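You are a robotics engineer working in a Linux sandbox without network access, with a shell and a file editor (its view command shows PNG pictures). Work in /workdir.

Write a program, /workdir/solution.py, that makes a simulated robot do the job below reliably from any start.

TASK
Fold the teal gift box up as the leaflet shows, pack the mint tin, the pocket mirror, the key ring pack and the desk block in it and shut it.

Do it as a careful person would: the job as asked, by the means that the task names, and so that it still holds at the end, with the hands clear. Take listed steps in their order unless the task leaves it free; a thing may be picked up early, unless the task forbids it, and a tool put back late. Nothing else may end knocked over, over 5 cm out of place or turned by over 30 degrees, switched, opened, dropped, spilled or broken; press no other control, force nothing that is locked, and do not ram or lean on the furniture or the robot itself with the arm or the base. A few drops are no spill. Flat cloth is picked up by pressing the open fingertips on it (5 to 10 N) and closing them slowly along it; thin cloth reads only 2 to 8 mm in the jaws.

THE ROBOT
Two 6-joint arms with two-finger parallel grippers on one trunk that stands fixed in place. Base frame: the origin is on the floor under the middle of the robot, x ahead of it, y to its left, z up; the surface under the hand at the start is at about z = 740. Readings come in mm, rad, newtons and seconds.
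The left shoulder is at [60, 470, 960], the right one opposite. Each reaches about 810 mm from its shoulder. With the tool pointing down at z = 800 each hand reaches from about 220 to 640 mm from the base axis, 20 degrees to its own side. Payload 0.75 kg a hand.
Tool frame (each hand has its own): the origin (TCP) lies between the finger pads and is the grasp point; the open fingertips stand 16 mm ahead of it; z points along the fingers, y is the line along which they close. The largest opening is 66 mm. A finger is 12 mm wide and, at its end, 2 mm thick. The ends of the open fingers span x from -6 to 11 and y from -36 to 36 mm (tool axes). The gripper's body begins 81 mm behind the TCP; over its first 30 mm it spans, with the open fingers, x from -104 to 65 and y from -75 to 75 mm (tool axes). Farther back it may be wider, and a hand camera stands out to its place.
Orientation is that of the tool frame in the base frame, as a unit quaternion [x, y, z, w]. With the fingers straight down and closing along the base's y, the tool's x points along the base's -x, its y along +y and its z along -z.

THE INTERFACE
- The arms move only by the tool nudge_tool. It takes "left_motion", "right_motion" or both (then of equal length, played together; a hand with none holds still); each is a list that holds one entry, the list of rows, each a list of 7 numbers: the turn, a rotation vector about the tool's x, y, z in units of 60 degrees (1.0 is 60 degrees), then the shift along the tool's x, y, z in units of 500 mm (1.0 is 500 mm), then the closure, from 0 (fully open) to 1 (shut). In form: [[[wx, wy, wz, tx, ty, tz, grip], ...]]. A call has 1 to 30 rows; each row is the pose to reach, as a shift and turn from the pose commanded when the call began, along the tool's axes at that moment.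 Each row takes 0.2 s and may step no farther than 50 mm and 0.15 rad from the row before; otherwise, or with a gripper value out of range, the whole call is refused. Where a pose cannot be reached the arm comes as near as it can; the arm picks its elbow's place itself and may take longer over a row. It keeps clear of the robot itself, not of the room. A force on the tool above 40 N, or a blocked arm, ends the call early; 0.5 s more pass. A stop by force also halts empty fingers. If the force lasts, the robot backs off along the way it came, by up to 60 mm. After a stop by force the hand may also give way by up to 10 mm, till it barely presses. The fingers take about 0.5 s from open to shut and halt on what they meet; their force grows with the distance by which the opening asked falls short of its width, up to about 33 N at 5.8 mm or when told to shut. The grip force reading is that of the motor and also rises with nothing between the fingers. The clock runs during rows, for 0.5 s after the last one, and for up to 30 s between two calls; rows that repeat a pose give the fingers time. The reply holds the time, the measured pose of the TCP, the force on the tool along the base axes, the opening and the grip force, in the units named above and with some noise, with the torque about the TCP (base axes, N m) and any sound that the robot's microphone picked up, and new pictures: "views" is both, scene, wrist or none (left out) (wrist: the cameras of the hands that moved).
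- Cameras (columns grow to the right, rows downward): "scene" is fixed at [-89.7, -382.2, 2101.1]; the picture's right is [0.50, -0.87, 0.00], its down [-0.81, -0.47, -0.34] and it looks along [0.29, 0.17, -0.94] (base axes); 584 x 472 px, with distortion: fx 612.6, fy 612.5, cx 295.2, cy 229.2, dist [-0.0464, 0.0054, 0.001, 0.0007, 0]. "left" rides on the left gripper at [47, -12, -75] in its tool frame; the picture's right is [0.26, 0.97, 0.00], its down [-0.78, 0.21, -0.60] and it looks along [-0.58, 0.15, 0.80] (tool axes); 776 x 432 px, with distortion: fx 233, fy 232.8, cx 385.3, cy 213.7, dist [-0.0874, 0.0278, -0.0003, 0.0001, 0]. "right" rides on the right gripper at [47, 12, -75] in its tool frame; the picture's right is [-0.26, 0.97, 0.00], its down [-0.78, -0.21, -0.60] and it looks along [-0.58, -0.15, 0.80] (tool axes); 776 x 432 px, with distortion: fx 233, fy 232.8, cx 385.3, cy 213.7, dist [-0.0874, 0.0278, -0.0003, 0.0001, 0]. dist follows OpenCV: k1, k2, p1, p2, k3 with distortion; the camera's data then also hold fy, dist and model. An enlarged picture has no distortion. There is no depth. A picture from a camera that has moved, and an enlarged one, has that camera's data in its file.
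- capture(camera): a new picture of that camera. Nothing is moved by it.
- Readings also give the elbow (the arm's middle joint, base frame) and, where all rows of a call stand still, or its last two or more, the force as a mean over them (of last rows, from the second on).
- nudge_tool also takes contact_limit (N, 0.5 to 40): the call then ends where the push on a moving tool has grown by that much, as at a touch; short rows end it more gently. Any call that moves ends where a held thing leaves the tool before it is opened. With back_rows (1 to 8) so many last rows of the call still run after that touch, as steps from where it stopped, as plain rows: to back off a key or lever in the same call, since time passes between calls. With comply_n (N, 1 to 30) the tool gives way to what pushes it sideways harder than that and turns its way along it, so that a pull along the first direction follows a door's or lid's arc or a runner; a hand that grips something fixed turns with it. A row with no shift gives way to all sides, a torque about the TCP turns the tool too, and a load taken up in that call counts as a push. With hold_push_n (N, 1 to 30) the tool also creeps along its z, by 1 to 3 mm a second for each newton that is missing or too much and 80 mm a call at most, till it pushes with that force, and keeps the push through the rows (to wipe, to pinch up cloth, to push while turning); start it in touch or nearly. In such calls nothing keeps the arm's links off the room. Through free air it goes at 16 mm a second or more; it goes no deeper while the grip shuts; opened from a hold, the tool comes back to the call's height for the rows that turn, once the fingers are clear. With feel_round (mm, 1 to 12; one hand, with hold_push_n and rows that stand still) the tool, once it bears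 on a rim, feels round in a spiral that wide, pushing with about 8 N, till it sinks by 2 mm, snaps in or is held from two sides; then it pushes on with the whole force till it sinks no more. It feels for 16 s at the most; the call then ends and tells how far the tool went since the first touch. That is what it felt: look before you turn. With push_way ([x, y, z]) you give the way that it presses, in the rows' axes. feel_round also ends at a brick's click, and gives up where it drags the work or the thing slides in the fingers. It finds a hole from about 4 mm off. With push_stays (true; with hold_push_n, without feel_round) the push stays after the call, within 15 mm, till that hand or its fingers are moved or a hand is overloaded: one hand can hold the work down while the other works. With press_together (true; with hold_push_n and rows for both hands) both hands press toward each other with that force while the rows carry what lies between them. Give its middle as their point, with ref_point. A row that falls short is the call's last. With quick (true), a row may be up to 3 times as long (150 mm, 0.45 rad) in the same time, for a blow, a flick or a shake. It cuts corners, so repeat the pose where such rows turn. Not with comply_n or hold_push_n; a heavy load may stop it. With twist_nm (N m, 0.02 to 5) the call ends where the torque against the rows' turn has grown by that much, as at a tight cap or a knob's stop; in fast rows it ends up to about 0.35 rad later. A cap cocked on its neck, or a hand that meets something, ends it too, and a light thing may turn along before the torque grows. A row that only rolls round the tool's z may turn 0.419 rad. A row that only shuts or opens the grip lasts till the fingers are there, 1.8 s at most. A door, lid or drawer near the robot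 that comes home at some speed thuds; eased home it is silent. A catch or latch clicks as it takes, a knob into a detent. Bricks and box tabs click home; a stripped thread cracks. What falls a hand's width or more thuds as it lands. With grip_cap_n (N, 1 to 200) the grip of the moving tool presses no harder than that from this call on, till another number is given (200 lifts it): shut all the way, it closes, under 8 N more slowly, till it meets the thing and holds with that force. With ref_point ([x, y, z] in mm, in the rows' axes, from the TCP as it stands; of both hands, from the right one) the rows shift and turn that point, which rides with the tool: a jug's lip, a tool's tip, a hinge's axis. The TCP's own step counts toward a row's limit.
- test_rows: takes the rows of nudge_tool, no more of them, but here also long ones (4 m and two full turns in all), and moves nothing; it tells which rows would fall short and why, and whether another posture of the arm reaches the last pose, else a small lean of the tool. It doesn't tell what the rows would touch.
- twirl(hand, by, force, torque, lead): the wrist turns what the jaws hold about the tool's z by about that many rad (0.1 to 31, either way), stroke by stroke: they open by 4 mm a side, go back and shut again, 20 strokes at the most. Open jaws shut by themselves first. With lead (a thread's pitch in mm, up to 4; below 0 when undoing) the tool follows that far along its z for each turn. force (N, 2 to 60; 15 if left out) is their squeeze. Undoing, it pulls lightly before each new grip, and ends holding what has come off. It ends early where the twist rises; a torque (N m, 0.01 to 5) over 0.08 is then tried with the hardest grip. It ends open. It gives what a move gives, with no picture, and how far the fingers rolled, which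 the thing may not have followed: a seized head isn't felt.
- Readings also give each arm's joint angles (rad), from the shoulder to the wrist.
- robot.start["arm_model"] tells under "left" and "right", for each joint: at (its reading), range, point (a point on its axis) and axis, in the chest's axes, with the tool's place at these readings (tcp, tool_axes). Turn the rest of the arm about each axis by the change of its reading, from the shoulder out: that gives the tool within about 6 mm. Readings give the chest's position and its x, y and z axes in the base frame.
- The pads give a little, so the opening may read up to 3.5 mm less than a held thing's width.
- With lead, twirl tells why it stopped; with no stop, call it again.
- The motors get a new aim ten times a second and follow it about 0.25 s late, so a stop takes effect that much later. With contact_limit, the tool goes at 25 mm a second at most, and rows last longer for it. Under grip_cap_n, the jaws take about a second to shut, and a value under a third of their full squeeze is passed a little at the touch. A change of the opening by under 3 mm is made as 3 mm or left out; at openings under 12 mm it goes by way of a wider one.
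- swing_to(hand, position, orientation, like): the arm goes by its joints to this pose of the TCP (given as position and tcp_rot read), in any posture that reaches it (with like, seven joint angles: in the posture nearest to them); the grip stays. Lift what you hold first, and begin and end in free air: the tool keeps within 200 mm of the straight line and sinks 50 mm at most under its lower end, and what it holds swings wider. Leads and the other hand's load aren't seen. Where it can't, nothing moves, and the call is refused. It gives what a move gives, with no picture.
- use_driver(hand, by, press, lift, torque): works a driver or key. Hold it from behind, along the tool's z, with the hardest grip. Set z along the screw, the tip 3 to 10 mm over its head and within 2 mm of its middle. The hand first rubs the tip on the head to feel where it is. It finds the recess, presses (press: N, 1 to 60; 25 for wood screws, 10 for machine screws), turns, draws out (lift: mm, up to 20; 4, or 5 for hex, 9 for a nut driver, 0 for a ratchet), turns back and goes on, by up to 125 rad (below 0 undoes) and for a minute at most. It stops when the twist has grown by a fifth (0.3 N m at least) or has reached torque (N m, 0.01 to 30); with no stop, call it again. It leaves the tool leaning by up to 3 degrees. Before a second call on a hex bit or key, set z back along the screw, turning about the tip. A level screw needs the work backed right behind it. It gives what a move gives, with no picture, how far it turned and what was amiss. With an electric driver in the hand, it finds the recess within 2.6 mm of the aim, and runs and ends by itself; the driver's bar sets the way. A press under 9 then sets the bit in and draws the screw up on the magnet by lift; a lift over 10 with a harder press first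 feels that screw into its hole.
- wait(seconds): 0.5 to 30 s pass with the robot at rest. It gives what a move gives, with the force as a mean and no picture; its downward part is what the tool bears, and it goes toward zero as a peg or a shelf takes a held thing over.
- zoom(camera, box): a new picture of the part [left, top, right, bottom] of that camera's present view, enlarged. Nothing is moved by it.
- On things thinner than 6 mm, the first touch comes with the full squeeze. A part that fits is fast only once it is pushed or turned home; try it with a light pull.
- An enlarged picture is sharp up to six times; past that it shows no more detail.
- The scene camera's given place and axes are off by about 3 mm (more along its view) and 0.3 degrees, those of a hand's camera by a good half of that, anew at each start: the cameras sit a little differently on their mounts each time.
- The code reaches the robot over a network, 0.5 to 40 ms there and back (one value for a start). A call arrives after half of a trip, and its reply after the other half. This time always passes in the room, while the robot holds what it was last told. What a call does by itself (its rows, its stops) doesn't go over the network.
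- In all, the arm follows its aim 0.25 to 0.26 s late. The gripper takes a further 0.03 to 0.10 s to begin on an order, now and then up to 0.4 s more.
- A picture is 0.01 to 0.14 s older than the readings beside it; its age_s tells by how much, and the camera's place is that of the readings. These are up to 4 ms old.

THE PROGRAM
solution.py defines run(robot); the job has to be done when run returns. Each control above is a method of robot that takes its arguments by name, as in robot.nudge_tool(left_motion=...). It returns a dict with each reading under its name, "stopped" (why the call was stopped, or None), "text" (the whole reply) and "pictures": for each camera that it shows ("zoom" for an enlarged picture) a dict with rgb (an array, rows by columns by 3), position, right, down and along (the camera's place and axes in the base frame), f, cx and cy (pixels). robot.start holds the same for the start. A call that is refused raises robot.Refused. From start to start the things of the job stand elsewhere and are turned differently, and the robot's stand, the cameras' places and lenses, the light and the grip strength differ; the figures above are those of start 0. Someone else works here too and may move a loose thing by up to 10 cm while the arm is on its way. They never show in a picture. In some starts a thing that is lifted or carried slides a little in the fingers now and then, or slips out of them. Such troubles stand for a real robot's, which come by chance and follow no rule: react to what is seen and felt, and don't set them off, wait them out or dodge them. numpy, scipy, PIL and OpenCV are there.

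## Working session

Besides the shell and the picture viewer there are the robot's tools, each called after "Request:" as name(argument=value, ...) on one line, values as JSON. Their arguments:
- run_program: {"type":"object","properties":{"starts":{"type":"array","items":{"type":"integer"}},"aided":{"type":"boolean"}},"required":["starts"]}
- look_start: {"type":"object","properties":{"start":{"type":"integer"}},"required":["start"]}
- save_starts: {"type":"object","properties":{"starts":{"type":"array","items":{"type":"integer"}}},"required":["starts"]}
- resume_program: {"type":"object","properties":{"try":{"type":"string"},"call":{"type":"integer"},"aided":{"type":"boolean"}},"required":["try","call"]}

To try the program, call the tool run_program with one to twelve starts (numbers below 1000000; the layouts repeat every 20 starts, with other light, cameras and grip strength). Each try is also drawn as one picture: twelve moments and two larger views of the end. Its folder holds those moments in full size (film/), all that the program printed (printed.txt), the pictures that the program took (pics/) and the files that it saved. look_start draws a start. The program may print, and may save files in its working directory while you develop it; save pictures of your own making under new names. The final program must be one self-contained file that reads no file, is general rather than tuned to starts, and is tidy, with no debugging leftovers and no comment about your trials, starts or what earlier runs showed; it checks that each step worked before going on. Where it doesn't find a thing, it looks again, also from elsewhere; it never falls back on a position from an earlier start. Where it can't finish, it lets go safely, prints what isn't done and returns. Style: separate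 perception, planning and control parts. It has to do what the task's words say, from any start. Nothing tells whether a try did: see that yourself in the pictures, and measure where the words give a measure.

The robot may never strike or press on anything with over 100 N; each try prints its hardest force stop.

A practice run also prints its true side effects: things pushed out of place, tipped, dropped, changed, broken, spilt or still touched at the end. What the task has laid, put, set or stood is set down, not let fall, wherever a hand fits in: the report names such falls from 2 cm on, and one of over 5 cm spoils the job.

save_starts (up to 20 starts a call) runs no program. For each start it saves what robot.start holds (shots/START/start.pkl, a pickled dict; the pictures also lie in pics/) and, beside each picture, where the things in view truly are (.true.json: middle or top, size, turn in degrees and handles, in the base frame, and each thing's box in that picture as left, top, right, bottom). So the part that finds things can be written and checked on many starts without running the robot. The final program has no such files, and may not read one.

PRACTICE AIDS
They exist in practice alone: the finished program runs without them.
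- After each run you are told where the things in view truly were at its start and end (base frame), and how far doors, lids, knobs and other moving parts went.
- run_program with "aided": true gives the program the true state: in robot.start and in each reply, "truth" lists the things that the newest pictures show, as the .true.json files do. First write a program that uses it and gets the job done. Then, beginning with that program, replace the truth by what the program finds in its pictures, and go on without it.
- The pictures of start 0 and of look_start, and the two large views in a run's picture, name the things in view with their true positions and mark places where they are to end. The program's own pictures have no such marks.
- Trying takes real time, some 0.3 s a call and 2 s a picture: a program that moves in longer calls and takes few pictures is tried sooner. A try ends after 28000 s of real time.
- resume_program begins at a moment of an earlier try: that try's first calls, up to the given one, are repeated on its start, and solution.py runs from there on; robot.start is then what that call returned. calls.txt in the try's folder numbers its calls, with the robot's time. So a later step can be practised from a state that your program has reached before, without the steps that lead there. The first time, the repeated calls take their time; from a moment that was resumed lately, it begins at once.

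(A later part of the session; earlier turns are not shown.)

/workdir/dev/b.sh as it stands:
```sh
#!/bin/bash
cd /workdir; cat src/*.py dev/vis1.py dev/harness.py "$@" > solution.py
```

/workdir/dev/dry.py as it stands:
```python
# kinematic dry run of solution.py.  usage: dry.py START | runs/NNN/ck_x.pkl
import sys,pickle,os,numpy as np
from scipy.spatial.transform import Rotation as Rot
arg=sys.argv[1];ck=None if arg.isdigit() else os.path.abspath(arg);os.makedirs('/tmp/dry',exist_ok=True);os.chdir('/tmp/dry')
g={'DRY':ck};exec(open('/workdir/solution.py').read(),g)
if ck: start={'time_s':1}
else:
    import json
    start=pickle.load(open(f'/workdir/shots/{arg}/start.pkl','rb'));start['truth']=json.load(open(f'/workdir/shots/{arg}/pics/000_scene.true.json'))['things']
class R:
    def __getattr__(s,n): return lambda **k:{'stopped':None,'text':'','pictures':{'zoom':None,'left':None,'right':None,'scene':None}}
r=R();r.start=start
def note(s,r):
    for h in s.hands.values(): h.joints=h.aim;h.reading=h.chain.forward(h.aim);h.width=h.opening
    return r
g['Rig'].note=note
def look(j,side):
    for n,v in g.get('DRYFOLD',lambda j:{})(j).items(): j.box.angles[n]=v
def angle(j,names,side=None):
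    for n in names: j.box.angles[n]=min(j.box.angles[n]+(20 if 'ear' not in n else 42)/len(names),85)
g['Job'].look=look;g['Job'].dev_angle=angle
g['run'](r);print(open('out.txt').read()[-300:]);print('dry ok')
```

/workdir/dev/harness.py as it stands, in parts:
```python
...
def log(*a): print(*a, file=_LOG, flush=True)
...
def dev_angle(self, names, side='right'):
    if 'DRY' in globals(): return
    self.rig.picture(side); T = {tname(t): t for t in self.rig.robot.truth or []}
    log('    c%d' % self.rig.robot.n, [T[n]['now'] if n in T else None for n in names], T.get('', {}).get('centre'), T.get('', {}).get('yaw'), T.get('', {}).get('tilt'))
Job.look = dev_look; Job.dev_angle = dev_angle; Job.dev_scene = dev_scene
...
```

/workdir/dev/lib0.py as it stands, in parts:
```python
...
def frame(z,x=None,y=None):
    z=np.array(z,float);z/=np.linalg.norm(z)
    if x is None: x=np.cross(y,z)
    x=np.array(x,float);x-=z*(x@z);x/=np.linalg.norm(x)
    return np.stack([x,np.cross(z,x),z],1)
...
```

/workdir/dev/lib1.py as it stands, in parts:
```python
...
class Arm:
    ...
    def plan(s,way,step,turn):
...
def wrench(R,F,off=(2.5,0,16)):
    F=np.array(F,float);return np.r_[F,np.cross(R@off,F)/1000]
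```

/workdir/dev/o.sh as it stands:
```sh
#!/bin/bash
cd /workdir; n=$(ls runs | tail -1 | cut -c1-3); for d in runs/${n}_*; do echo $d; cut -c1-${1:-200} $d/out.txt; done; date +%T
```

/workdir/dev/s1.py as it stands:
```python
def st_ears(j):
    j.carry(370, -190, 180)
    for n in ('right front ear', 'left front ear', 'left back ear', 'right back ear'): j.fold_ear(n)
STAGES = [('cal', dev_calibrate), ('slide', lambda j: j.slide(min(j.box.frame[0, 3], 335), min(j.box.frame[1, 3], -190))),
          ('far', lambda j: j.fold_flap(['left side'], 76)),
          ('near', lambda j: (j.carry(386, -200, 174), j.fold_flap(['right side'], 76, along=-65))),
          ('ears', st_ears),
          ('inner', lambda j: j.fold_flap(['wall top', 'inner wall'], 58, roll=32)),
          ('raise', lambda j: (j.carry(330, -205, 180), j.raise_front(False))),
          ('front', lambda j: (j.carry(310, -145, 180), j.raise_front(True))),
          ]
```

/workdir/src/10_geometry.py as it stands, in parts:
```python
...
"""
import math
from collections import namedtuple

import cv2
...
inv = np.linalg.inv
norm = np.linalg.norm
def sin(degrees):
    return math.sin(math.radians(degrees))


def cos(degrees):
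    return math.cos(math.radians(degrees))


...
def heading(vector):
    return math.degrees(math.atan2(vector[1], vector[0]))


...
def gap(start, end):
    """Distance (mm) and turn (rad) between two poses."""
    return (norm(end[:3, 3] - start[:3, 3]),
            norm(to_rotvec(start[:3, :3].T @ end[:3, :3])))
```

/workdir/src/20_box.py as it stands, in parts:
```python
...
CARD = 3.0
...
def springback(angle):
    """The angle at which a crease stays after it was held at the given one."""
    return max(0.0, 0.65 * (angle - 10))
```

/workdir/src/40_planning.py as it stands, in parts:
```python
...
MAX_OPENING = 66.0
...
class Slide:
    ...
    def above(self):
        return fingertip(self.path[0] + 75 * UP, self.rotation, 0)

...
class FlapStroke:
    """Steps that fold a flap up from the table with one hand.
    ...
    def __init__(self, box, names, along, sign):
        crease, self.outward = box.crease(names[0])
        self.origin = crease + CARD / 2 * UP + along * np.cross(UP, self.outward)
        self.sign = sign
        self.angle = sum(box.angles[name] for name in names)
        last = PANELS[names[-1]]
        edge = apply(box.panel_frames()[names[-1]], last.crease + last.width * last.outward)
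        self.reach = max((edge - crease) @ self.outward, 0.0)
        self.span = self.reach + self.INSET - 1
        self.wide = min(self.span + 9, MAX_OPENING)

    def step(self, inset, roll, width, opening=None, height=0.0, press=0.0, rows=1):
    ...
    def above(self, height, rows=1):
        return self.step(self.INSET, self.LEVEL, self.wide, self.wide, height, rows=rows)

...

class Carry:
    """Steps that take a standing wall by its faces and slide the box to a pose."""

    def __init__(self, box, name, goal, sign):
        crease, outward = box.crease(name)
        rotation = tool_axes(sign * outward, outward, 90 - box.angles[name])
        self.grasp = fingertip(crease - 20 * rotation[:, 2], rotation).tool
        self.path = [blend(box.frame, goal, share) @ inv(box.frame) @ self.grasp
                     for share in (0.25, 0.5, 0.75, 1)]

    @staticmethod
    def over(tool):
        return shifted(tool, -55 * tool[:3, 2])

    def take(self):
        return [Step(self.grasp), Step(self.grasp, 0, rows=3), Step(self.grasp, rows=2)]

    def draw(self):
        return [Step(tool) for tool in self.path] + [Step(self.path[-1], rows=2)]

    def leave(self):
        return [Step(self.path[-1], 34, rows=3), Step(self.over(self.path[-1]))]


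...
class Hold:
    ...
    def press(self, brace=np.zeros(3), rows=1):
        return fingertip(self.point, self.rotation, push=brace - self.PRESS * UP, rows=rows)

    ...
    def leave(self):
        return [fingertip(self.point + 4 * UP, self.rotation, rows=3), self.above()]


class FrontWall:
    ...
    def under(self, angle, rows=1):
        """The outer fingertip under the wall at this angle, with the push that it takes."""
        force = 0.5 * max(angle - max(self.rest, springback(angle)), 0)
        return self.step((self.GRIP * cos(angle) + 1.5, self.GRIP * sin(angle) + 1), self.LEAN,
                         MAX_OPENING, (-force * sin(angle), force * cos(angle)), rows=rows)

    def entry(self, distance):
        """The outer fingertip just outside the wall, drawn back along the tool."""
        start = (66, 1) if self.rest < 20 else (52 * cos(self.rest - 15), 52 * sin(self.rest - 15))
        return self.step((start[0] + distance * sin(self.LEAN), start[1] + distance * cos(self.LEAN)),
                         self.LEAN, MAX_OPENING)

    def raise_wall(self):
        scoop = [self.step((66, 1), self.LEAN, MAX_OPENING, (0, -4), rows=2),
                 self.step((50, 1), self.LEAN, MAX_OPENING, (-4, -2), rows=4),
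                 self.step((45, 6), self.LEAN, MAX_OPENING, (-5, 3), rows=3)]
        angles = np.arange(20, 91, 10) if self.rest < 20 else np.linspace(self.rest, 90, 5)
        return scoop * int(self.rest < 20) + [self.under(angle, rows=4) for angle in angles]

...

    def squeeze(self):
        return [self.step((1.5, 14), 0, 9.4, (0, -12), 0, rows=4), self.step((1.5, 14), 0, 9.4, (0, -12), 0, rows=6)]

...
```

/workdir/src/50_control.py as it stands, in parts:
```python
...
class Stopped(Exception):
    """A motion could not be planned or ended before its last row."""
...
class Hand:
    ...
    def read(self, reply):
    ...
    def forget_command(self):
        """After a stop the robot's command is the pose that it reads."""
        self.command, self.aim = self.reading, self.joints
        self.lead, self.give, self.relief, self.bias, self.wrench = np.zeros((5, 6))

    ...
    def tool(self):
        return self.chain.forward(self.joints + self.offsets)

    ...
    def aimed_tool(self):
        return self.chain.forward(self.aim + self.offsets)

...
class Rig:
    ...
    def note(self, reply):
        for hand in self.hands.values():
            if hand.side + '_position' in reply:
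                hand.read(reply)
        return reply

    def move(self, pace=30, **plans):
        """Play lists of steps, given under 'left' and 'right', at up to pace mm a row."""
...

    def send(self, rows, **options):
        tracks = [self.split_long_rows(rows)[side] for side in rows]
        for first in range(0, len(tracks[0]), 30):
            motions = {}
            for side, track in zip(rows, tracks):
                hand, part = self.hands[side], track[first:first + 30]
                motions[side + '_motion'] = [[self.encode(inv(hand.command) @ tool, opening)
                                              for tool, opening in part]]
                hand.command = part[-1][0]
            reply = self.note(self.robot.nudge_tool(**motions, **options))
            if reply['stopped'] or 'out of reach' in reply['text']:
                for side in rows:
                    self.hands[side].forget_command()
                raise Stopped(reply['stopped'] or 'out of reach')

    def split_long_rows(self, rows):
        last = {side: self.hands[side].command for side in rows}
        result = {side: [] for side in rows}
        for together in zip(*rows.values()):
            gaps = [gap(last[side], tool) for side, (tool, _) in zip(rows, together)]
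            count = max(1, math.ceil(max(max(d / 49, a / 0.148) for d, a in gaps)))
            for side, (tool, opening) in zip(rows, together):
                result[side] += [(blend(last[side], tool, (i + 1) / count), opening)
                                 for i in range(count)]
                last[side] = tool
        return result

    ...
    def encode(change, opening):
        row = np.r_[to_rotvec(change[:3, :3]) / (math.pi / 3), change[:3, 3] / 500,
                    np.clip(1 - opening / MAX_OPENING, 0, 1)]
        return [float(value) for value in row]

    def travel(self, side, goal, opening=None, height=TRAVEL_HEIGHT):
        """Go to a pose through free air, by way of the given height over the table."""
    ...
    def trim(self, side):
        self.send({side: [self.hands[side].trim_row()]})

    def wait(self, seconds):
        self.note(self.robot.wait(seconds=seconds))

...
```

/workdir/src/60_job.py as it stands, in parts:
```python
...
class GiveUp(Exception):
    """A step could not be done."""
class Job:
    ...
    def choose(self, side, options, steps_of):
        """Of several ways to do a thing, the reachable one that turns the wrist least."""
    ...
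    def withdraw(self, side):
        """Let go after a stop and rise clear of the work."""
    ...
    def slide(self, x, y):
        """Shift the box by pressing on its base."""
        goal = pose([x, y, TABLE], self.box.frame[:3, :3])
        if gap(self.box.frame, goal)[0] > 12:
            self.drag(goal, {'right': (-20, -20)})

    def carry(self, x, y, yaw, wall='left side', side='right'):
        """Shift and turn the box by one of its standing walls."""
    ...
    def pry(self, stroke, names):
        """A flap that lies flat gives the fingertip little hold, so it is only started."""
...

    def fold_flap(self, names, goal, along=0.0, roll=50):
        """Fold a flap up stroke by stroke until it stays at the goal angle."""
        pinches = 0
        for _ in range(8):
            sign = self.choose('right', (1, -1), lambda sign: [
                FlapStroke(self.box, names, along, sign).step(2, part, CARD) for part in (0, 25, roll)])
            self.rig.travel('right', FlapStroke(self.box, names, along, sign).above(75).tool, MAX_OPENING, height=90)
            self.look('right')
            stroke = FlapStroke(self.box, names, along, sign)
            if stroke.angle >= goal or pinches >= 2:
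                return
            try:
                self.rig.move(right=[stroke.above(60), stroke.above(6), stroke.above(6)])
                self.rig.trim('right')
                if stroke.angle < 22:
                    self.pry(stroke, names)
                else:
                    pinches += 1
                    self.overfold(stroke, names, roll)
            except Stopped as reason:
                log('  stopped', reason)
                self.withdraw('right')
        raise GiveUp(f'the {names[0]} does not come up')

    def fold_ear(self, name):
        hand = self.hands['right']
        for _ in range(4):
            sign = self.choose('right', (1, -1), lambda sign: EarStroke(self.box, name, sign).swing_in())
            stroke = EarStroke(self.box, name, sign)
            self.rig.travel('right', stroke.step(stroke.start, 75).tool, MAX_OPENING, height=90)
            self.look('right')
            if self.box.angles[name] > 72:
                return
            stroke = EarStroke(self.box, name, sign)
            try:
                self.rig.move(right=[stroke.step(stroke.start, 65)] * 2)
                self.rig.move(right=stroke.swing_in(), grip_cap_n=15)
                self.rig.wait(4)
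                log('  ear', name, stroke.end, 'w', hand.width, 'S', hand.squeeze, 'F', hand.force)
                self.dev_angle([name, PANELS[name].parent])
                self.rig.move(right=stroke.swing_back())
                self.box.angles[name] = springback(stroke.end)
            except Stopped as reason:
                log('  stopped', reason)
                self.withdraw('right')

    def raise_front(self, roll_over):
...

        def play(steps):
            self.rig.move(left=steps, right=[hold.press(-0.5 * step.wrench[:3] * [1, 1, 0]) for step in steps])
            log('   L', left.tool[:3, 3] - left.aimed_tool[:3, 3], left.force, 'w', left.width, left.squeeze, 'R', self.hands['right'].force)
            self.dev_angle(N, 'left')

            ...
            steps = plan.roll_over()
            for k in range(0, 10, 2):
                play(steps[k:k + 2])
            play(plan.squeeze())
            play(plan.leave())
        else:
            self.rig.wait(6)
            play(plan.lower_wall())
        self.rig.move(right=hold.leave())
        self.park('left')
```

View /workdir/pics/m.png

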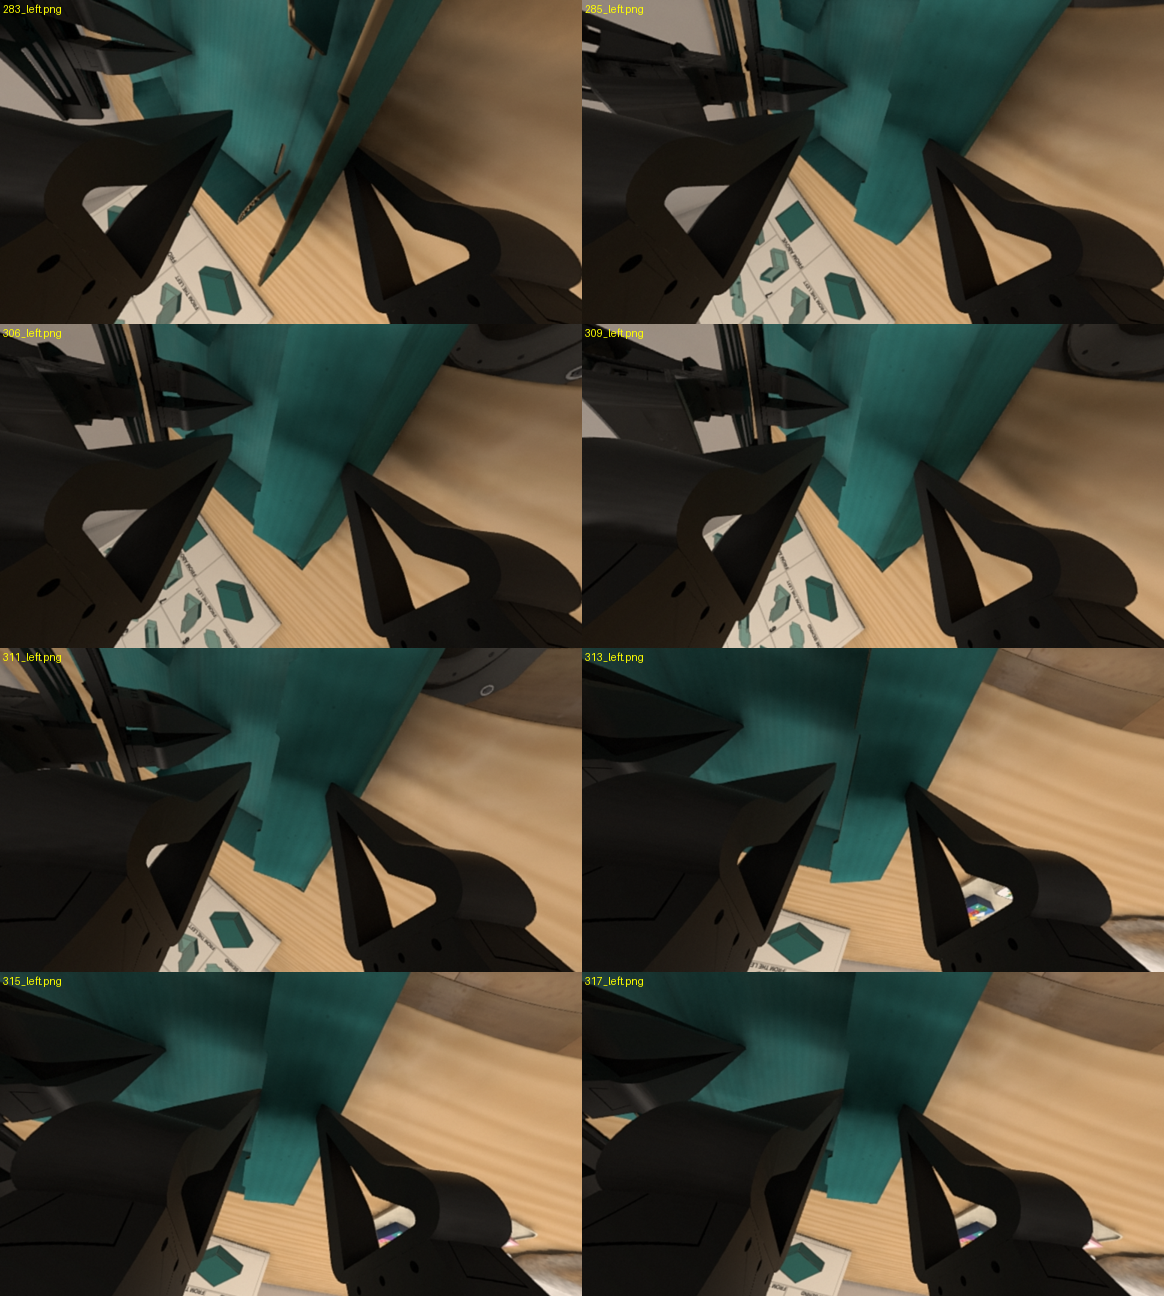

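```bash
cd /workdir
python3 - <<'E'
s=open('src/40_planning.py').read()
s=s.replace("force = 0.5 * max(angle","force = 0.22 * max(angle")
a=s.index("    def raise_wall(self):"); b=s.index("    def squeeze(self):")
s=s[:a]+'''    def scoop(self):
        if self.rest >= 20:
            return [self.under(self.rest, rows=3)]
        return [self.step((68, 1), self.LEAN, MAX_OPENING, (0, -4), rows=2),
                self.step((50, 1), self.LEAN, MAX_OPENING, (-3, -2), rows=4),
                self.step((45, 6), self.LEAN, MAX_OPENING, (-3, 2), rows=3)]

    def raise_wall(self):
        angles = (20, 35, 50, 65, 77, 86)
        return [self.under(angle, rows=4) for angle in angles if angle > self.rest]

    def lower_wall(self):
        self.rest = springback(86)
        return [self.under(angle, rows=2) for angle in (75, 60, 45)] + [self.entry(0), self.entry(70)]

    def roll_over(self):
        steps = [self.step((2.5, 44), 48, MAX_OPENING, (-8, 0), rows=3),
                 self.step((2.5, 44), 48, 52, (-8, 0), rows=3)]
        for angle, push in ((155, (-8, -1)), (170, (-8, -4)), (185, (-7, -7)), (200, (-5, -9)),
                            (215, (-3, -10)), (230, (-2, -10)), (245, (0, -9)), (258, (0, -8))):
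            top = np.interp(angle, [155, 258], [0, 80])
            inner = np.array([-6.4 * sin(top) + 38 * cos(angle), 52 + 6.4 * cos(top) + 38 * sin(angle)])
            span = np.array([2.0, min(44, inner[1])]) - inner
            steps.append(self.step(inner + span, -heading(span), norm(span), push, rows=4))
        return steps

'''+s[b:]
s=s.replace("(0, -12), 0, rows=4), self.step((1.5, 14), 0, 9.4, (0, -12), 0, rows=6)","(0, -8), 0, rows=4), self.step((1.5, 14), 0, 9.4, (0, -8), 0, rows=6)")
open('src/40_planning.py','w').write(s)
s=open('src/60_job.py').read()
a=s.index("        def play(steps):"); b=s.index("        self.rig.move(right=hold.leave())")
s=s[:a]+'''        def play(steps, trims=0):
            self.rig.move(left=steps, right=[hold.press(-0.5 * step.wrench[:3] * [1, 1, 0]) for step in steps])
            e0 = left.tool[:3, 3] - left.aimed_tool[:3, 3]
            for _ in range(trims):
                if gap(left.tool, left.aimed_tool)[0] > 2.5:
                    self.rig.trim('left')
            log('   L', e0, left.tool[:3, 3] - left.aimed_tool[:3, 3], left.force, 'w', left.width, left.squeeze)
            self.dev_angle(N, 'left')

        bias = left.bias
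        play(plan.scoop())
        for step in plan.raise_wall():
            play([step], 1)
        if roll_over:
            for step in plan.roll_over():
                play([step], 2)
            play(plan.squeeze())
            left.bias = bias
            play(plan.leave())
        else:
            self.rig.wait(6)
            left.bias = bias
            play(plan.lower_wall())
'''+s[b:]
open('src/60_job.py','w').write(s)
s=open('dev/harness.py').read()
s=s.replace(", T.get('', {}).get('centre'), T.get('', {}).get('yaw'), T.get('', {}).get('tilt'))",", T.get('', {}).get('centre'), T.get('', {}).get('yaw'))")
open('dev/harness.py','w').write(s)
E
dev/b.sh dev/s1.py; python3 dev/dry.py runs/035_start10/ck_inner.pkl | tail -1
```

```text
dry ok
```

Request:
resume_program(try="035_start10", call=243, aided=true)

```text
start 10: the program ran to its end; ended at 528 s after 40 calls; force stops 1, the hardest at 40 N; side effects: gift box is still touched; gift box roll is still touched; gift box inner is still touched; picture: runs/036_start10/film.png
truly, at the start (base frame, mm): teal gift box middle [406.0, -191.0, 741.0], turned 162.0 degrees; mint tin middle [429.0, 176.0, 752.0], turned -10.0 degrees; teal gift box inside top [405.0, -192.0, 743.0], turned 162.0 degrees; pocket mirror middle [531.0, 258.0, 752.0], turned 7.0 degrees; key ring pack middle [451.0, 276.0, 752.0], turned -16.0 degrees; desk block middle [507.0, 157.0, 752.0], turned -17.0 degrees; teal gift box right side middle [290.0, -153.0, 741.0], turned to 0.0 degrees (shut 90.0, open 0.0); teal gift box right front ear middle [329.0, -32.0, 741.0], turned to -0.0 degrees (shut 90.0, open 0.0); teal gift box front wall middle [445.0, -70.0, 741.0], turned to -0.0 degrees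 (shut 90.0, open 0.0); teal gift box wall top middle [454.0, -43.0, 741.0], turned to -0.0 degrees (shut 90.0, open 0.0); order tray middle [480.0, 217.0, 744.0], turned -13.0 degrees; teal gift box inner wall middle [462.0, -17.0, 741.0], turned to 0.0 degrees (shut 90.0, open 0.0); teal gift box right back ear middle [251.0, -273.0, 741.0], turned to 0.0 degrees (shut 90.0, open 0.0); teal gift box back wall middle [366.0, -311.0, 741.0], turned to -0.0 degrees (shut 90.0, open 0.0); white printed t-shirt middle [536.0, 465.0, 764.0], its own corners (two of the hem, then the upper outer ends) [[529.0, 495.0, 741.0], [517.0, 473.0, 741.0], [560.0, 416.0, 741.0], [456.0, 481.0, 747.0]], the middle of its top edge [597.0, 466.0, 750.0], 23% lying open; teal gift box left side middle [521.0, -228.0, 741.0], turned to 0.0 degrees (shut 90.0, open 0.0)
truly, at the end (base frame, mm): teal gift box middle [310.0, -143.0, 741.0], turned -179.0 degrees; mint tin middle [429.0, 176.0, 752.0], turned -10.0 degrees; teal gift box inside top [310.0, -144.0, 743.0], turned -179.0 degrees; pocket mirror middle [531.0, 258.0, 752.0], turned 7.0 degrees; key ring pack middle [451.0, 276.0, 752.0], turned -16.0 degrees; desk block middle [507.0, 157.0, 752.0], turned -17.0 degrees; teal gift box inner wall middle [310.0, -69.0, 796.0], turned to 83.0 degrees (shut 90.0, open 0.0); teal gift box wall top middle [309.0, -44.0, 795.0], turned to 9.0 degrees (shut 90.0, open 0.0); teal gift box front wall middle [309.0, -42.0, 767.0], turned to 92.4 degrees (shut 90.0, open 0.0); teal gift box back wall middle [312.0, -269.0, 742.0], turned to 0.0 degrees (shut 90.0, open 0.0); teal gift box right front ear middle [236.0, -51.0, 772.0], turned to 101.7 degrees (shut 90.0, open 0.0); teal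 gift box left front ear middle [382.0, -50.0, 772.0], turned to 101.6 degrees (shut 90.0, open 0.0); teal gift box right back ear middle [237.0, -250.0, 771.0], turned to 72.1 degrees (shut 90.0, open 0.0); teal gift box left back ear middle [387.0, -249.0, 771.0], turned to 71.5 degrees (shut 90.0, open 0.0); teal gift box right side middle [209.0, -144.0, 766.0], turned to 79.1 degrees (shut 90.0, open 0.0); teal gift box left side middle [412.0, -142.0, 766.0], turned to 79.1 degrees (shut 90.0, open 0.0)
truly, parts that move: teal gift box right side turns from 90 (shut) to 0 (open) degrees: 0 at the start, 0 to 79.1 on the way, 79.1 at the end; teal gift box right front ear turns from 90 (shut) to 0 (open) degrees: -0 at the start, -0 to 102.3 on the way, 101.7 at the end; teal gift box front wall turns from 90 (shut) to 0 (open) degrees: -0 at the start, -0.1 to 92.9 on the way, 92.4 at the end; teal gift box wall top turns from 90 (shut) to 0 (open) degrees: -0 at the start, -0.1 to 13.7 on the way, 9 at the end; teal gift box inner wall turns from 90 (shut) to 0 (open) degrees: 0 at the start, 0 to 107.5 on the way, 83 at the end; teal gift box right back ear turns from 90 (shut) to 0 (open) degrees: 0 at the start, 0 to 72.7 on the way, 72.1 at the end; teal gift box back wall turns from 90 (shut) to 0 (open) degrees: -0 at the start, -0.1 to 0.2 on the way, 0 at the end; teal gift box left side turns from 90 (shut) to 0 (open) degrees: 0 at the start, 0 to 79.1 on the way, 79.1 at the end
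```

```bash
cd /workdir && dev/o.sh
```

```text
runs/036_start10
resumed /workdir/runs/035_start10/ck_raise.pkl
t504 c251 box [ 308.9 -144.4] 180.5 fw=41 wt=1 iw=63 rs=76 ls=76 rfe=77 lfe=73 rbe=72 lbe=72
   L [0.5 0.8 1.1] [0.5 0.8 1.1] [-2.5  4.8  1.5] w 66.0 0.1
    c255 [44.0, 1.1, 63.1, 75.6, 76.2, 72.8, 77.4] [309.0, -144.0, 741.0] -179.0
   L [-0.1 -1.2  2.3] [ 0.  -1.6  2.6] [-0.9  2.8  1.1] w 66.0 0.0
    c258 [54.6, 1.1, 63.1, 74.1, 76.0, 76.7, 77.9] [309.0, -144.0, 741.0] -179.0
   L [-0.8 -4.   5.7] [-1.6 -3.4  4.2] [-0.3  1.2  2. ] w 66.0 0.5
    c261 [72.5, 1.1, 63.1, 74.0, 75.2, 83.7, 84.1] [309.0, -144.0, 741.0] -179.0
   L [-2.  -3.8  2.1] [-2.7 -2.   1.6] [0.8 1.9 0.9] w 66.0 0.3
    c264 [81.3, 1.1, 63.1, 74.0, 75.2, 86.7, 86.9] [309.0, -144.0, 741.0] -179.0
   L [-2.3 -1.1  1.2] [-2.2 -1.2  1.1] [-3.1  7.   1.7] w 66.0 0.4
    c267 [90.2, 0.8, 61.0, 74.0, 75.2, 93.1, 91.7] [310.0, -143.0, 741.0] -179.0
   L [-2.2 -0.6 -1.6] [-0.7 -0.3 -0.6] [ 2.6 -1.6 -3.7] w 66.0 0.1
    c270 [91.0, 0.5, 60.6, 74.1, 75.2, 94.2, 92.9] [310.0, -143.0, 741.0] -179.0
   L [-0.4 -0.   0.5] [-0.4 -0.   0.5] [1.7 0.  0. ] w 51.9 0.0
    c272 [90.8, 0.4, 60.4, 74.2, 75.1, 93.7, 92.6] [310.0, -143.0, 741.0] -179.0
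   L [-0.2  0.2  0.5] [-0.2  0.2  0.5] [-2.4  6.9  2.5] w 48.9 0.5
    c274 [91.6, 0.9, 63.6, 74.6, 75.2, 95.2, 95.1] [310.0, -143.0, 741.0] -179.0
   L [1.3 0.8 3.1] [1.1 0.5 1.2] [-3.3 10.8  8.5] w 45.9 0.1
    c277 [92.5, 5.4, 71.2, 75.7, 75.7, 99.3, 99.4] [310.0, -142.0, 741.0] -179.0
   L [2.  0.8 7. ] [ 2.6 -0.9  3.6] [-2.9 13.7 24.2] w 45.9 0.0
    c281 [92.7, 9.9, 77.8, 77.8, 77.8, 101.8, 101.8] [310.0, -143.0, 741.0] -179.0
  TEXT 283 ['stopped in row 1 (left hand): the force on the tool passed its limit at 40 N (the readings are from after the stop); the commanded pose is now the measured one']
Traceback (most recent call last):
  File "solution.py", line 1117, in run
    f(job)
    ~^^^^^
  File "solution.py", line 1133, in <lambda>
    ('front', lambda j: (j.carry(310, -145, 180), j.raise_front(True))),
                                                  ~~~~~~~~~~~~~^^^^^^
  File "solution.py", line 935, in raise_front
    play([step], 2)
    ~~~~^^^^^^^^^^^
  File "solution.py", line 925, in play
    self.rig.trim('left')
    ~~~~~~~~~~~~~^^^^^^^^
  File "solution.py", line 740, in trim
    self.send({side: [self.hands[side].trim_row()]})
    ~~~~~~~~~^^^^^^^^^^^^^^^^^^^^^^^^^^^^^^^^^^^^^^^
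  File "solution.py", line 691, in send
    raise Stopped(reply['stopped'] or 'out of reach')
<run_path>.Stopped: stopped in row 1 (left hand): the force on the tool passed its limit at 40 N (the readings are from after the stop); the commanded pose is now the measured one

end wall 101
11:25:02
```

```bash
cd /workdir
python3 - <<'E'
s=open('src/40_planning.py').read()
s=s.replace('''        self.span = self.reach + self.INSET - 1
''','''        self.span = self.reach + self.INSET - 1
        self.deep = last.width - 4
''')
a=s.index("class Carry:")
s=s[:a].rstrip()+'''

    def astride(self, height, press=0.0, rows=1):
        return self.step(self.deep, 2, MAX_OPENING, MAX_OPENING, height, press, rows)

    def leaning(self, angle, rows=2):
        """With the inner tip far inside the crease, the outer finger holds the flap at an angle."""
        roll = float(np.clip(angle - 88, 2, 46))
        radius = self.deep + 4 if angle - roll < 90 else (self.deep * sin(roll) + 1) / sin(angle - roll)
        width = min(self.deep * cos(roll) + radius * cos(angle - roll) + 0.5, MAX_OPENING)
        return self.step(self.deep, roll, width, width, press=self.PRESS - 6, rows=rows)

    def fold_over(self, angle):
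        return ([self.astride(5), self.astride(0, self.PRESS - 6, rows=4)]
                + [self.leaning(part) for part in np.linspace(self.angle, angle, 10)])

    def come_back(self, angle):
        return ([self.leaning(part, 1) for part in np.linspace(angle, 85, 7)]
                + [self.astride(0, 10, rows=2), self.astride(5, rows=2), self.astride(75)])


'''+s[a:]
open('src/40_planning.py','w').write(s)
s=open('src/20_box.py').read()
s=s.replace('''    return max(0.0, 0.65 * (angle - 10))
''','''    return max(0.0, 0.635 * (angle - 10))


def overfold(angle):
    """The angle at which a crease has to be held so as to stay at the given one."""
    return angle / 0.635 + 10
''')
open('src/20_box.py','w').write(s)
s=open('src/60_job.py').read()
a=s.index("    def fold_flap("); b=s.index("    def fold_ear(")
s=s[:a]+'''    def fold_over(self, stroke, names, angle):
        hand = self.hands['right']
        steps = stroke.fold_over(angle)
        self.rig.move(right=steps, pace=45, grip_cap_n=200)
        w0 = hand.width
        self.rig.wait(8)
        log('  over', names[0], 'from', stroke.angle, 'to', angle, 'w', steps[-1].opening, w0, hand.width, hand.squeeze, 'F', hand.force, hand.tool[:3, 3] - hand.aimed_tool[:3, 3])
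        self.dev_angle(names)
        self.rig.move(right=stroke.come_back(angle), pace=45)

    def fold_flap(self, names, goal, along=0.0, roll=48):
        """Fold a flap up stroke by stroke until it stays at the goal angle."""
        deepest = overfold(goal + 3)
        for _ in range(9):
            sign = self.choose('right', (1, -1), lambda sign: [
                FlapStroke(self.box, names, along, sign).step(2, part, CARD) for part in (0, 25, roll)])
            self.rig.travel('right', FlapStroke(self.box, names, along, sign).above(75).tool, MAX_OPENING, height=90)
            self.look('right')
            stroke = FlapStroke(self.box, names, along, sign)
            if stroke.angle >= goal:
                return
            try:
                if stroke.angle < 68:
                    self.rig.move(right=[stroke.above(60), stroke.above(6), stroke.above(6)])
                    self.rig.trim('right')
                    if stroke.angle < 22:
                        self.pry(stroke, names)
                    else:
                        self.overfold(stroke, names, roll)
                else:
                    self.rig.move(right=[stroke.astride(70), stroke.astride(56, rows=2)])
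                    self.rig.trim('right')
                    self.fold_over(stroke, names, deepest)
                    deepest += 6
            except Stopped as reason:
                log('  stopped', reason)
                self.withdraw('right')
        raise GiveUp(f'the {names[0]} does not come up')

'''+s[b:]
open('src/60_job.py','w').write(s)
E
cat > dev/s1.py <<'E'
def st_ears(j):
    j.carry(370, -190, 180)
    for n in ('right front ear', 'left front ear', 'left back ear', 'right back ear'): j.fold_ear(n)
STAGES = [('cal', dev_calibrate), ('slide', lambda j: j.slide(min(j.box.frame[0, 3], 335), min(j.box.frame[1, 3], -190))),
          ('far', lambda j: j.fold_flap(['left side'], 88)),
          ('near', lambda j: (j.carry(386, -200, 174), j.fold_flap(['right side'], 88, along=-65))),
          ('sides', lambda j: (j.fold_flap(['right side'], 88, along=-65), j.fold_flap(['left side'], 88))),
          ('ears', st_ears),
          ('inner', lambda j: j.fold_flap(['wall top', 'inner wall'], 58, roll=34)),
          ('raise', lambda j: (j.carry(330, -205, 180), j.raise_front(False))),
          ('front', lambda j: (j.carry(310, -145, 180), j.raise_front(True))),
          ]
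E
dev/b.sh dev/s1.py; python3 dev/dry.py runs/033_start10/ck_near.pkl | tail -1
```

```text
Traceback (most recent call last):
  File "/workdir/dev/dry.py", line 22, in <module>
    g['run'](r);print(open('out.txt').read()[-300:]);print('dry ok')
    ~~~~~~~~^^^
  File "<string>", line 1156, in run
  File "<string>", line 1169, in <lambda>
  File "<string>", line 922, in fold_flap
GiveUp: the right side does not come up
```

```bash
cd /workdir && sed -i 's/len(names),85)/len(names),102 if n=="lid flap" else 92)/' dev/dry.py && python3 dev/dry.py runs/033_start10/ck_near.pkl | tail -1
```

```text
dry ok
```

Request:
resume_program(try="033_start10", call=115, aided=true)

```text
start 10: the program ran to its end; ended at 313 s after 69 calls; force stops 0; side effects: none; picture: runs/037_start10/film.png
truly, at the start (base frame, mm): teal gift box middle [406.0, -191.0, 741.0], turned 162.0 degrees; mint tin middle [429.0, 176.0, 752.0], turned -10.0 degrees; teal gift box inside top [405.0, -192.0, 743.0], turned 162.0 degrees; pocket mirror middle [531.0, 258.0, 752.0], turned 7.0 degrees; key ring pack middle [451.0, 276.0, 752.0], turned -16.0 degrees; desk block middle [507.0, 157.0, 752.0], turned -17.0 degrees; teal gift box right side middle [290.0, -153.0, 741.0], turned to 0.0 degrees (shut 90.0, open 0.0); teal gift box right front ear middle [329.0, -32.0, 741.0], turned to -0.0 degrees (shut 90.0, open 0.0); teal gift box front wall middle [445.0, -70.0, 741.0], turned to -0.0 degrees (shut 90.0, open 0.0); teal gift box wall top middle [454.0, -43.0, 741.0], turned to -0.0 degrees (shut 90.0, open 0.0); order tray middle [480.0, 217.0, 744.0], turned -13.0 degrees; teal gift box inner wall middle [462.0, -17.0, 741.0], turned to 0.0 degrees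 (shut 90.0, open 0.0); teal gift box right back ear middle [251.0, -273.0, 741.0], turned to 0.0 degrees (shut 90.0, open 0.0); teal gift box back wall middle [366.0, -311.0, 741.0], turned to -0.0 degrees (shut 90.0, open 0.0); white printed t-shirt middle [536.0, 465.0, 764.0], its own corners (two of the hem, then the upper outer ends) [[529.0, 495.0, 741.0], [517.0, 473.0, 741.0], [560.0, 416.0, 741.0], [456.0, 481.0, 747.0]], the middle of its top edge [597.0, 466.0, 750.0], 23% lying open; teal gift box left side middle [521.0, -228.0, 741.0], turned to 0.0 degrees (shut 90.0, open 0.0)
truly, at the end (base frame, mm): teal gift box middle [465.0, -216.0, 742.0], turned 161.0 degrees; mint tin middle [429.0, 176.0, 752.0], turned -10.0 degrees; teal gift box inside top [465.0, -217.0, 743.0], turned 161.0 degrees; pocket mirror middle [531.0, 258.0, 752.0], turned 7.0 degrees; key ring pack middle [451.0, 276.0, 752.0], turned -16.0 degrees; desk block middle [507.0, 157.0, 752.0], turned -17.0 degrees; teal gift box right front ear middle [407.0, -62.0, 766.0], turned to -11.4 degrees (shut 90.0, open 0.0); teal gift box right side middle [372.0, -185.0, 767.0], turned to 86.1 degrees (shut 90.0, open 0.0); teal gift box front wall middle [506.0, -96.0, 742.0], turned to 0.0 degrees (shut 90.0, open 0.0); teal gift box wall top middle [515.0, -69.0, 742.0], turned to -0.0 degrees (shut 90.0, open 0.0); teal gift box inner wall middle [524.0, -42.0, 742.0], turned to 0.0 degrees (shut 90.0, open 0.0); teal gift box right back ear middle [327.0, -302.0, 766.0], turned to -11.3 degrees (shut 90.0, open 0.0); teal gift box left front ear middle [602.0, -127.0, 766.0], turned to -1.0 degrees (shut 90.0, open 0.0); teal gift box left side middle [561.0, -248.0, 766.0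], turned to 78.9 degrees (shut 90.0, open 0.0); teal gift box back wall middle [425.0, -336.0, 741.0], turned to 0.0 degrees (shut 90.0, open 0.0); teal gift box left back ear middle [522.0, -368.0, 766.0], turned to -1.1 degrees (shut 90.0, open 0.0)
truly, parts that move: teal gift box right side turns from 90 (shut) to 0 (open) degrees: 0 at the start, 0 to 145.8 on the way, 86.1 at the end; teal gift box right front ear turns from 90 (shut) to 0 (open) degrees: -0 at the start, -26.8 to -0 on the way, -11.4 at the end; teal gift box front wall turns from 90 (shut) to 0 (open) degrees: -0 at the start, -0 to 0.3 on the way, 0 at the end; teal gift box wall top turns from 90 (shut) to 0 (open) degrees: -0 at the start, -0.1 to -0 on the way, -0 at the end; teal gift box inner wall turns from 90 (shut) to 0 (open) degrees: 0 at the start, 0 to 0 on the way, 0 at the end; teal gift box right back ear turns from 90 (shut) to 0 (open) degrees: 0 at the start, -26.8 to 0 on the way, -11.3 at the end; teal gift box back wall turns from 90 (shut) to 0 (open) degrees: -0 at the start, -0.1 to -0 on the way, 0 at the end; teal gift box left side turns from 90 (shut) to 0 (open) degrees: 0 at the start, 0 to 79 on the way, 78.9 at the end
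```

```bash
cd /workdir && dev/o.sh 150
```

```text
runs/037_start10
resumed /workdir/runs/033_start10/ck_near.pkl
t224 c117 box [ 393.6 -199.2] 173.0 rs=79 ls=79 rfe=-1 lfe=-1 lbe=-1
  TEXT 120 ['stopped in row 26 (right hand): the held thing left the tool; the commanded pose is now the measured one']
  stopped stopped in row 26 (right hand): the held thing left the tool; the commanded pose is now the measured one
t238 c125 box [ 418.2 -203.1] 169.1 rs=83 ls=79 rfe=-7 lfe=-1 rbe=-7 lbe=-1
  TEXT 128 ['stopped in row 26 (right hand): the held thing left the tool; the commanded pose is now the measured one']
  stopped stopped in row 26 (right hand): the held thing left the tool; the commanded pose is now the measured one
t252 c133 box [ 445.  -210.1] 164.7 rs=84 ls=79 rfe=-8 lfe=-1 rbe=-8 lbe=-1
  over right side from 83.6 to 153.30708661417322 w 21.690768420380262 22.2 21.9 2.8 F [-4.4 -2.6 20.5] [-5.1  1.6  2.1]
    c138 [145.8] [444.0, -210.0, 741.0] 165.0
  TEXT 139 ['stopped in row 1 (right hand): the held thing left the tool; the commanded pose is now the measured one']
  stopped stopped in row 1 (right hand): the held thing left the tool; the commanded pose is now the measured one
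t276 c144 box [ 465.4 -215.8] 161.4 rs=86 ls=79 rfe=-11 lfe=-1 rbe=-11 lbe=-1
  stopped the right hand cannot reach [ 439. -138.  766.]
t283 c151 box [ 465.4 -215.8] 161.4 rs=86 ls=79 rfe=-11 lfe=-1 rbe=-11 lbe=-1
  stopped the right hand cannot reach [ 439. -138.  766.]
t289 c158 box [ 465.4 -215.8] 161.4 rs=86 ls=79 rfe=-11 lfe=-1 rbe=-11 lbe=-1
  stopped the right hand cannot reach [ 439. -138.  766.]
t295 c165 box [ 465.4 -215.8] 161.4 rs=86 ls=79 rfe=-11 lfe=-1 rbe=-11 lbe=-1
  stopped the right hand cannot reach [ 439. -138.  766.]
t302 c172 box [ 465.4 -215.8] 161.4 rs=86 ls=79 rfe=-11 lfe=-1 rbe=-11 lbe=-1
  stopped the right hand cannot reach [ 439. -138.  766.]
t308 c179 box [ 465.4 -215.8] 161.4 rs=86 ls=79 rfe=-11 lfe=-1 rbe=-11 lbe=-1
  stopped the right hand cannot reach [ 439. -138.  766.]
Traceback (most recent call last):
  File "solution.py", line 1156, in run
    f(job)
    ~^^^^^
  File "solution.py", line 1169, in <lambda>
    ('sides', lambda j: (j.fold_flap(['right side'], 88, along=-65), j.fold_flap(['left side'], 88))),
                         ~~~~~~~~~~~^^^^^^^^^^^^^^^^^^^^^^^^^^^^^^^
  File "solution.py", line 922, in fold_flap
    raise GiveUp(f'the {names[0]} does not come up')
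<run_path>.GiveUp: the right side does not come up

end wall 156
11:29:50
```

```bash
cd /workdir && python3 - <<'E'
s=open('src/40_planning.py').read()
s=s.replace("self.deep = last.width - 4","self.deep = last.width")
s=s.replace("np.clip(angle - 88, 2, 46)","np.clip(angle - 84, 2, 54)")
s=s.replace("radius = self.deep + 4 if","radius = self.deep if")
s=s.replace("press=self.PRESS - 6, rows=rows","press=self.PRESS - 1, rows=rows").replace("self.astride(0, self.PRESS - 6, rows=4)","self.astride(0, self.PRESS - 1, rows=4)")
s=s.replace('''+ [self.leaning(part) for part in np.linspace(self.angle, angle, 10)])''','''+ [self.leaning(part, 2 if part < 125 else 4)
                   for part in np.linspace(self.angle, angle, 11)])''')
s=s.replace('''        return ([self.leaning(part, 1) for part in np.linspace(angle, 85, 7)]
                + [self.astride''','''        steps = [self.leaning(part, 1) for part in np.linspace(angle, 85, 7)]
        return ([step._replace(opening=min(step.opening + 8, MAX_OPENING)) for step in steps]
                + [self.astride''')
open('src/40_planning.py','w').write(s)
s=open('src/50_control.py').read()
a=s.index("    def send("); b=s.index("    def split_long_rows(")
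s=s[:a]+'''    def send(self, rows, steady=False, **options):
        """Play rows; if steady, go on where the robot stops because the grip has eased."""
        while any(rows.values()):
            rows = self.split_long_rows(rows)
            motions = {}
            for side, track in rows.items():
                hand = self.hands[side]
                motions[side + '_motion'] = [[self.encode(inv(hand.command) @ tool, opening)
                                              for tool, opening in track[:30]]]
                hand.command = track[:30][-1][0]
            reply = self.note(self.robot.nudge_tool(**motions, **options))
            eased = re.search(r'row (\\d+).*left the tool', reply['stopped'] or '')
            if eased and steady:
                for side in rows:
                    self.hands[side].command = self.hands[side].reading
                played = int(eased[1])
                rows = {side: track[played:] or track[-1:] for side, track in rows.items()}
            elif reply['stopped'] or 'out of reach' in reply['text']:
                for side in rows:
                    self.hands[side].forget_command()
                raise Stopped(reply['stopped'] or 'out of reach')
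            else:
                rows = {side: track[30:] for side, track in rows.items()}

'''+s[b:]
open('src/50_control.py','w').write(s)
s=open('src/10_geometry.py').read()
s=s.replace("import math\n","import math\nimport re\n")
open('src/10_geometry.py','w').write(s)
s=open('src/60_job.py').read()
s=s.replace("self.rig.move(right=steps, pace=45, grip_cap_n=200)","self.rig.move(right=steps, pace=45, grip_cap_n=200, steady=True)").replace("stroke.come_back(angle), pace=45)","stroke.come_back(angle), pace=45, steady=True)")
open('src/60_job.py','w').write(s)
E
dev/b.sh dev/s1.py; python3 dev/dry.py runs/033_start10/ck_near.pkl | tail -1
```

```text
dry ok
```

Request:
resume_program(try="033_start10", call=115, aided=true)

```text
start 10: the program ran to its end; ended at 312 s after 36 calls; force stops 2, the hardest at 47 N; side effects: none; picture: runs/038_start10/film.png
truly, at the start (base frame, mm): teal gift box middle [406.0, -191.0, 741.0], turned 162.0 degrees; mint tin middle [429.0, 176.0, 752.0], turned -10.0 degrees; teal gift box inside top [405.0, -192.0, 743.0], turned 162.0 degrees; pocket mirror middle [531.0, 258.0, 752.0], turned 7.0 degrees; key ring pack middle [451.0, 276.0, 752.0], turned -16.0 degrees; desk block middle [507.0, 157.0, 752.0], turned -17.0 degrees; teal gift box right side middle [290.0, -153.0, 741.0], turned to 0.0 degrees (shut 90.0, open 0.0); teal gift box right front ear middle [329.0, -32.0, 741.0], turned to -0.0 degrees (shut 90.0, open 0.0); teal gift box front wall middle [445.0, -70.0, 741.0], turned to -0.0 degrees (shut 90.0, open 0.0); teal gift box wall top middle [454.0, -43.0, 741.0], turned to -0.0 degrees (shut 90.0, open 0.0); order tray middle [480.0, 217.0, 744.0], turned -13.0 degrees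; teal gift box inner wall middle [462.0, -17.0, 741.0], turned to 0.0 degrees (shut 90.0, open 0.0); teal gift box right back ear middle [251.0, -273.0, 741.0], turned to 0.0 degrees (shut 90.0, open 0.0); teal gift box back wall middle [366.0, -311.0, 741.0], turned to -0.0 degrees (shut 90.0, open 0.0); white printed t-shirt middle [536.0, 465.0, 764.0], its own corners (two of the hem, then the upper outer ends) [[529.0, 495.0, 741.0], [517.0, 473.0, 741.0], [560.0, 416.0, 741.0], [456.0, 481.0, 747.0]], the middle of its top edge [597.0, 466.0, 750.0], 23% lying open; teal gift box left side middle [521.0, -228.0, 741.0], turned to 0.0 degrees (shut 90.0, open 0.0)
truly, at the end (base frame, mm): teal gift box middle [587.0, -443.0, 742.0], turned 144.0 degrees; mint tin middle [429.0, 176.0, 752.0], turned -10.0 degrees; teal gift box inside top [586.0, -444.0, 743.0], turned 144.0 degrees; pocket mirror middle [531.0, 258.0, 752.0], turned 7.0 degrees; key ring pack middle [451.0, 276.0, 752.0], turned -16.0 degrees; desk block middle [507.0, 157.0, 752.0], turned -17.0 degrees; teal gift box left side middle [664.0, -500.0, 767.0], turned to 90.7 degrees (shut 90.0, open 0.0); teal gift box left front ear middle [750.0, -411.0, 767.0], turned to -34.8 degrees (shut 90.0, open 0.0); teal gift box left back ear middle [605.0, -607.0, 767.0], turned to -34.8 degrees (shut 90.0, open 0.0); teal gift box front wall middle [662.0, -341.0, 742.0], turned to 0.0 degrees (shut 90.0, open 0.0); teal gift box back wall middle [512.0, -545.0, 742.0], turned to 0.0 degrees (shut 90.0, open 0.0); teal gift box wall top middle [679.0, -318.0, 742.0], turned to 0.8 degrees (shut 90.0, open 0.0); teal gift box right side middle [492.0, -373.0, 755.0], turned to 32.4 degrees (shut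 90.0, open 0.0); teal gift box inner wall middle [695.0, -295.0, 742.0], turned to 0.9 degrees (shut 90.0, open 0.0); teal gift box right front ear middle [567.0, -270.0, 754.0], turned to -2.4 degrees (shut 90.0, open 0.0); teal gift box right back ear middle [417.0, -474.0, 754.0], turned to -2.5 degrees (shut 90.0, open 0.0)
truly, parts that move: teal gift box right side turns from 90 (shut) to 0 (open) degrees: 0 at the start, 0 to 151.4 on the way, 32.4 at the end; teal gift box right front ear turns from 90 (shut) to 0 (open) degrees: -0 at the start, -45.4 to 0.1 on the way, -2.4 at the end; teal gift box front wall turns from 90 (shut) to 0 (open) degrees: -0 at the start, -0.5 to 1 on the way, 0 at the end; teal gift box wall top turns from 90 (shut) to 0 (open) degrees: -0 at the start, -0.1 to 0.8 on the way, 0.8 at the end; teal gift box inner wall turns from 90 (shut) to 0 (open) degrees: 0 at the start, 0 to 0.9 on the way, 0.9 at the end; teal gift box right back ear turns from 90 (shut) to 0 (open) degrees: 0 at the start, -45.3 to 0 on the way, -2.5 at the end; teal gift box back wall turns from 90 (shut) to 0 (open) degrees: -0 at the start, -2.6 to 3.6 on the way, 0 at the end; teal gift box left side turns from 90 (shut) to 0 (open) degrees: 0 at the start, 0 to 155.4 on the way, 90.7 at the end
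```

```bash
cd /workdir && dev/o.sh 150
```

```text
runs/038_start10
resumed /workdir/runs/033_start10/ck_near.pkl
t224 c117 box [ 393.6 -199.2] 173.0 rs=79 ls=79 rfe=-1 lfe=-1 lbe=-1
  over right side from 79.4 to 153.30708661417322 w 22.9596009645151 21.6 22.8 0.0 F [-5.8 -5.  23.7] [-0.5 -0.3  1.2]
    c123 [150.2] [395.0, -198.0, 741.0] 173.0
  TEXT 124 ['stopped in row 5 (right hand): the force on the tool passed its limit at 43 N (the readings are from after the stop); the commanded pose 
  stopped stopped in row 5 (right hand): the force on the tool passed its limit at 43 N (the readings are from after the stop); the commanded pose is 
t252 c129 box [ 348.6 -189.9] 175.9 bw=-1 rs=88 ls=79 rfe=-22 lfe=-1 rbe=-22 lbe=-1
t255 c131 box [ 506.2 -265.9] 177.5 bw=-1 rs=88 ls=79 rfe=-22 lfe=-1 rbe=-22 lbe=-1
  over left side from 79.0 to 153.30708661417322 w 22.9596009645151 19.8 19.5 0.2 F [-3.7 -2.6 27.1] [ 0.4  0.1 -0.4]
    c137 [78.9] [678.0, -342.0, 749.0] 175.0
  TEXT 138 ['stopped in row 3 (right hand): the force on the tool passed its limit at 47 N (the readings are from after the stop); the commanded pose 
  stopped stopped in row 3 (right hand): the force on the tool passed its limit at 47 N (the readings are from after the stop); the commanded pose is 
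t285 c143 box [ 587.4 -442.7] 143.4 wt=1 iw=1 rs=32 ls=79 rfe=-3 rbe=-3 lbe=-1
  TEXT 147 ['stopped in row 7 (right hand): the held thing left the tool; the commanded pose is now the measured one']
  over left side from 78.8 to 153.30708661417322 w 22.9596009645151 22.5 21.9 0.0 F [ 0.2 -1.4 18.6] [-3.6  1.4  0.7]
    c150 [155.4] [588.0, -443.0, 741.0] 143.0
Traceback (most recent call last):
  File "solution.py", line 1168, in run
    f(job)
    ~^^^^^
  File "solution.py", line 1181, in <lambda>
    ('sides', lambda j: (j.fold_flap(['right side'], 88, along=-65), j.fold_flap(['left side'], 88))),
                                                                     ~~~~~~~~~~~^^^^^^^^^^^^^^^^^^^
  File "solution.py", line 911, in fold_flap
    sign = self.choose('right', (1, -1), lambda sign: [
  File "solution.py", line 817, in choose
    raise Stopped(f'the {side} hand cannot reach its work')
<run_path>.Stopped: the right hand cannot reach its work

end wall 195
11:34:39
```

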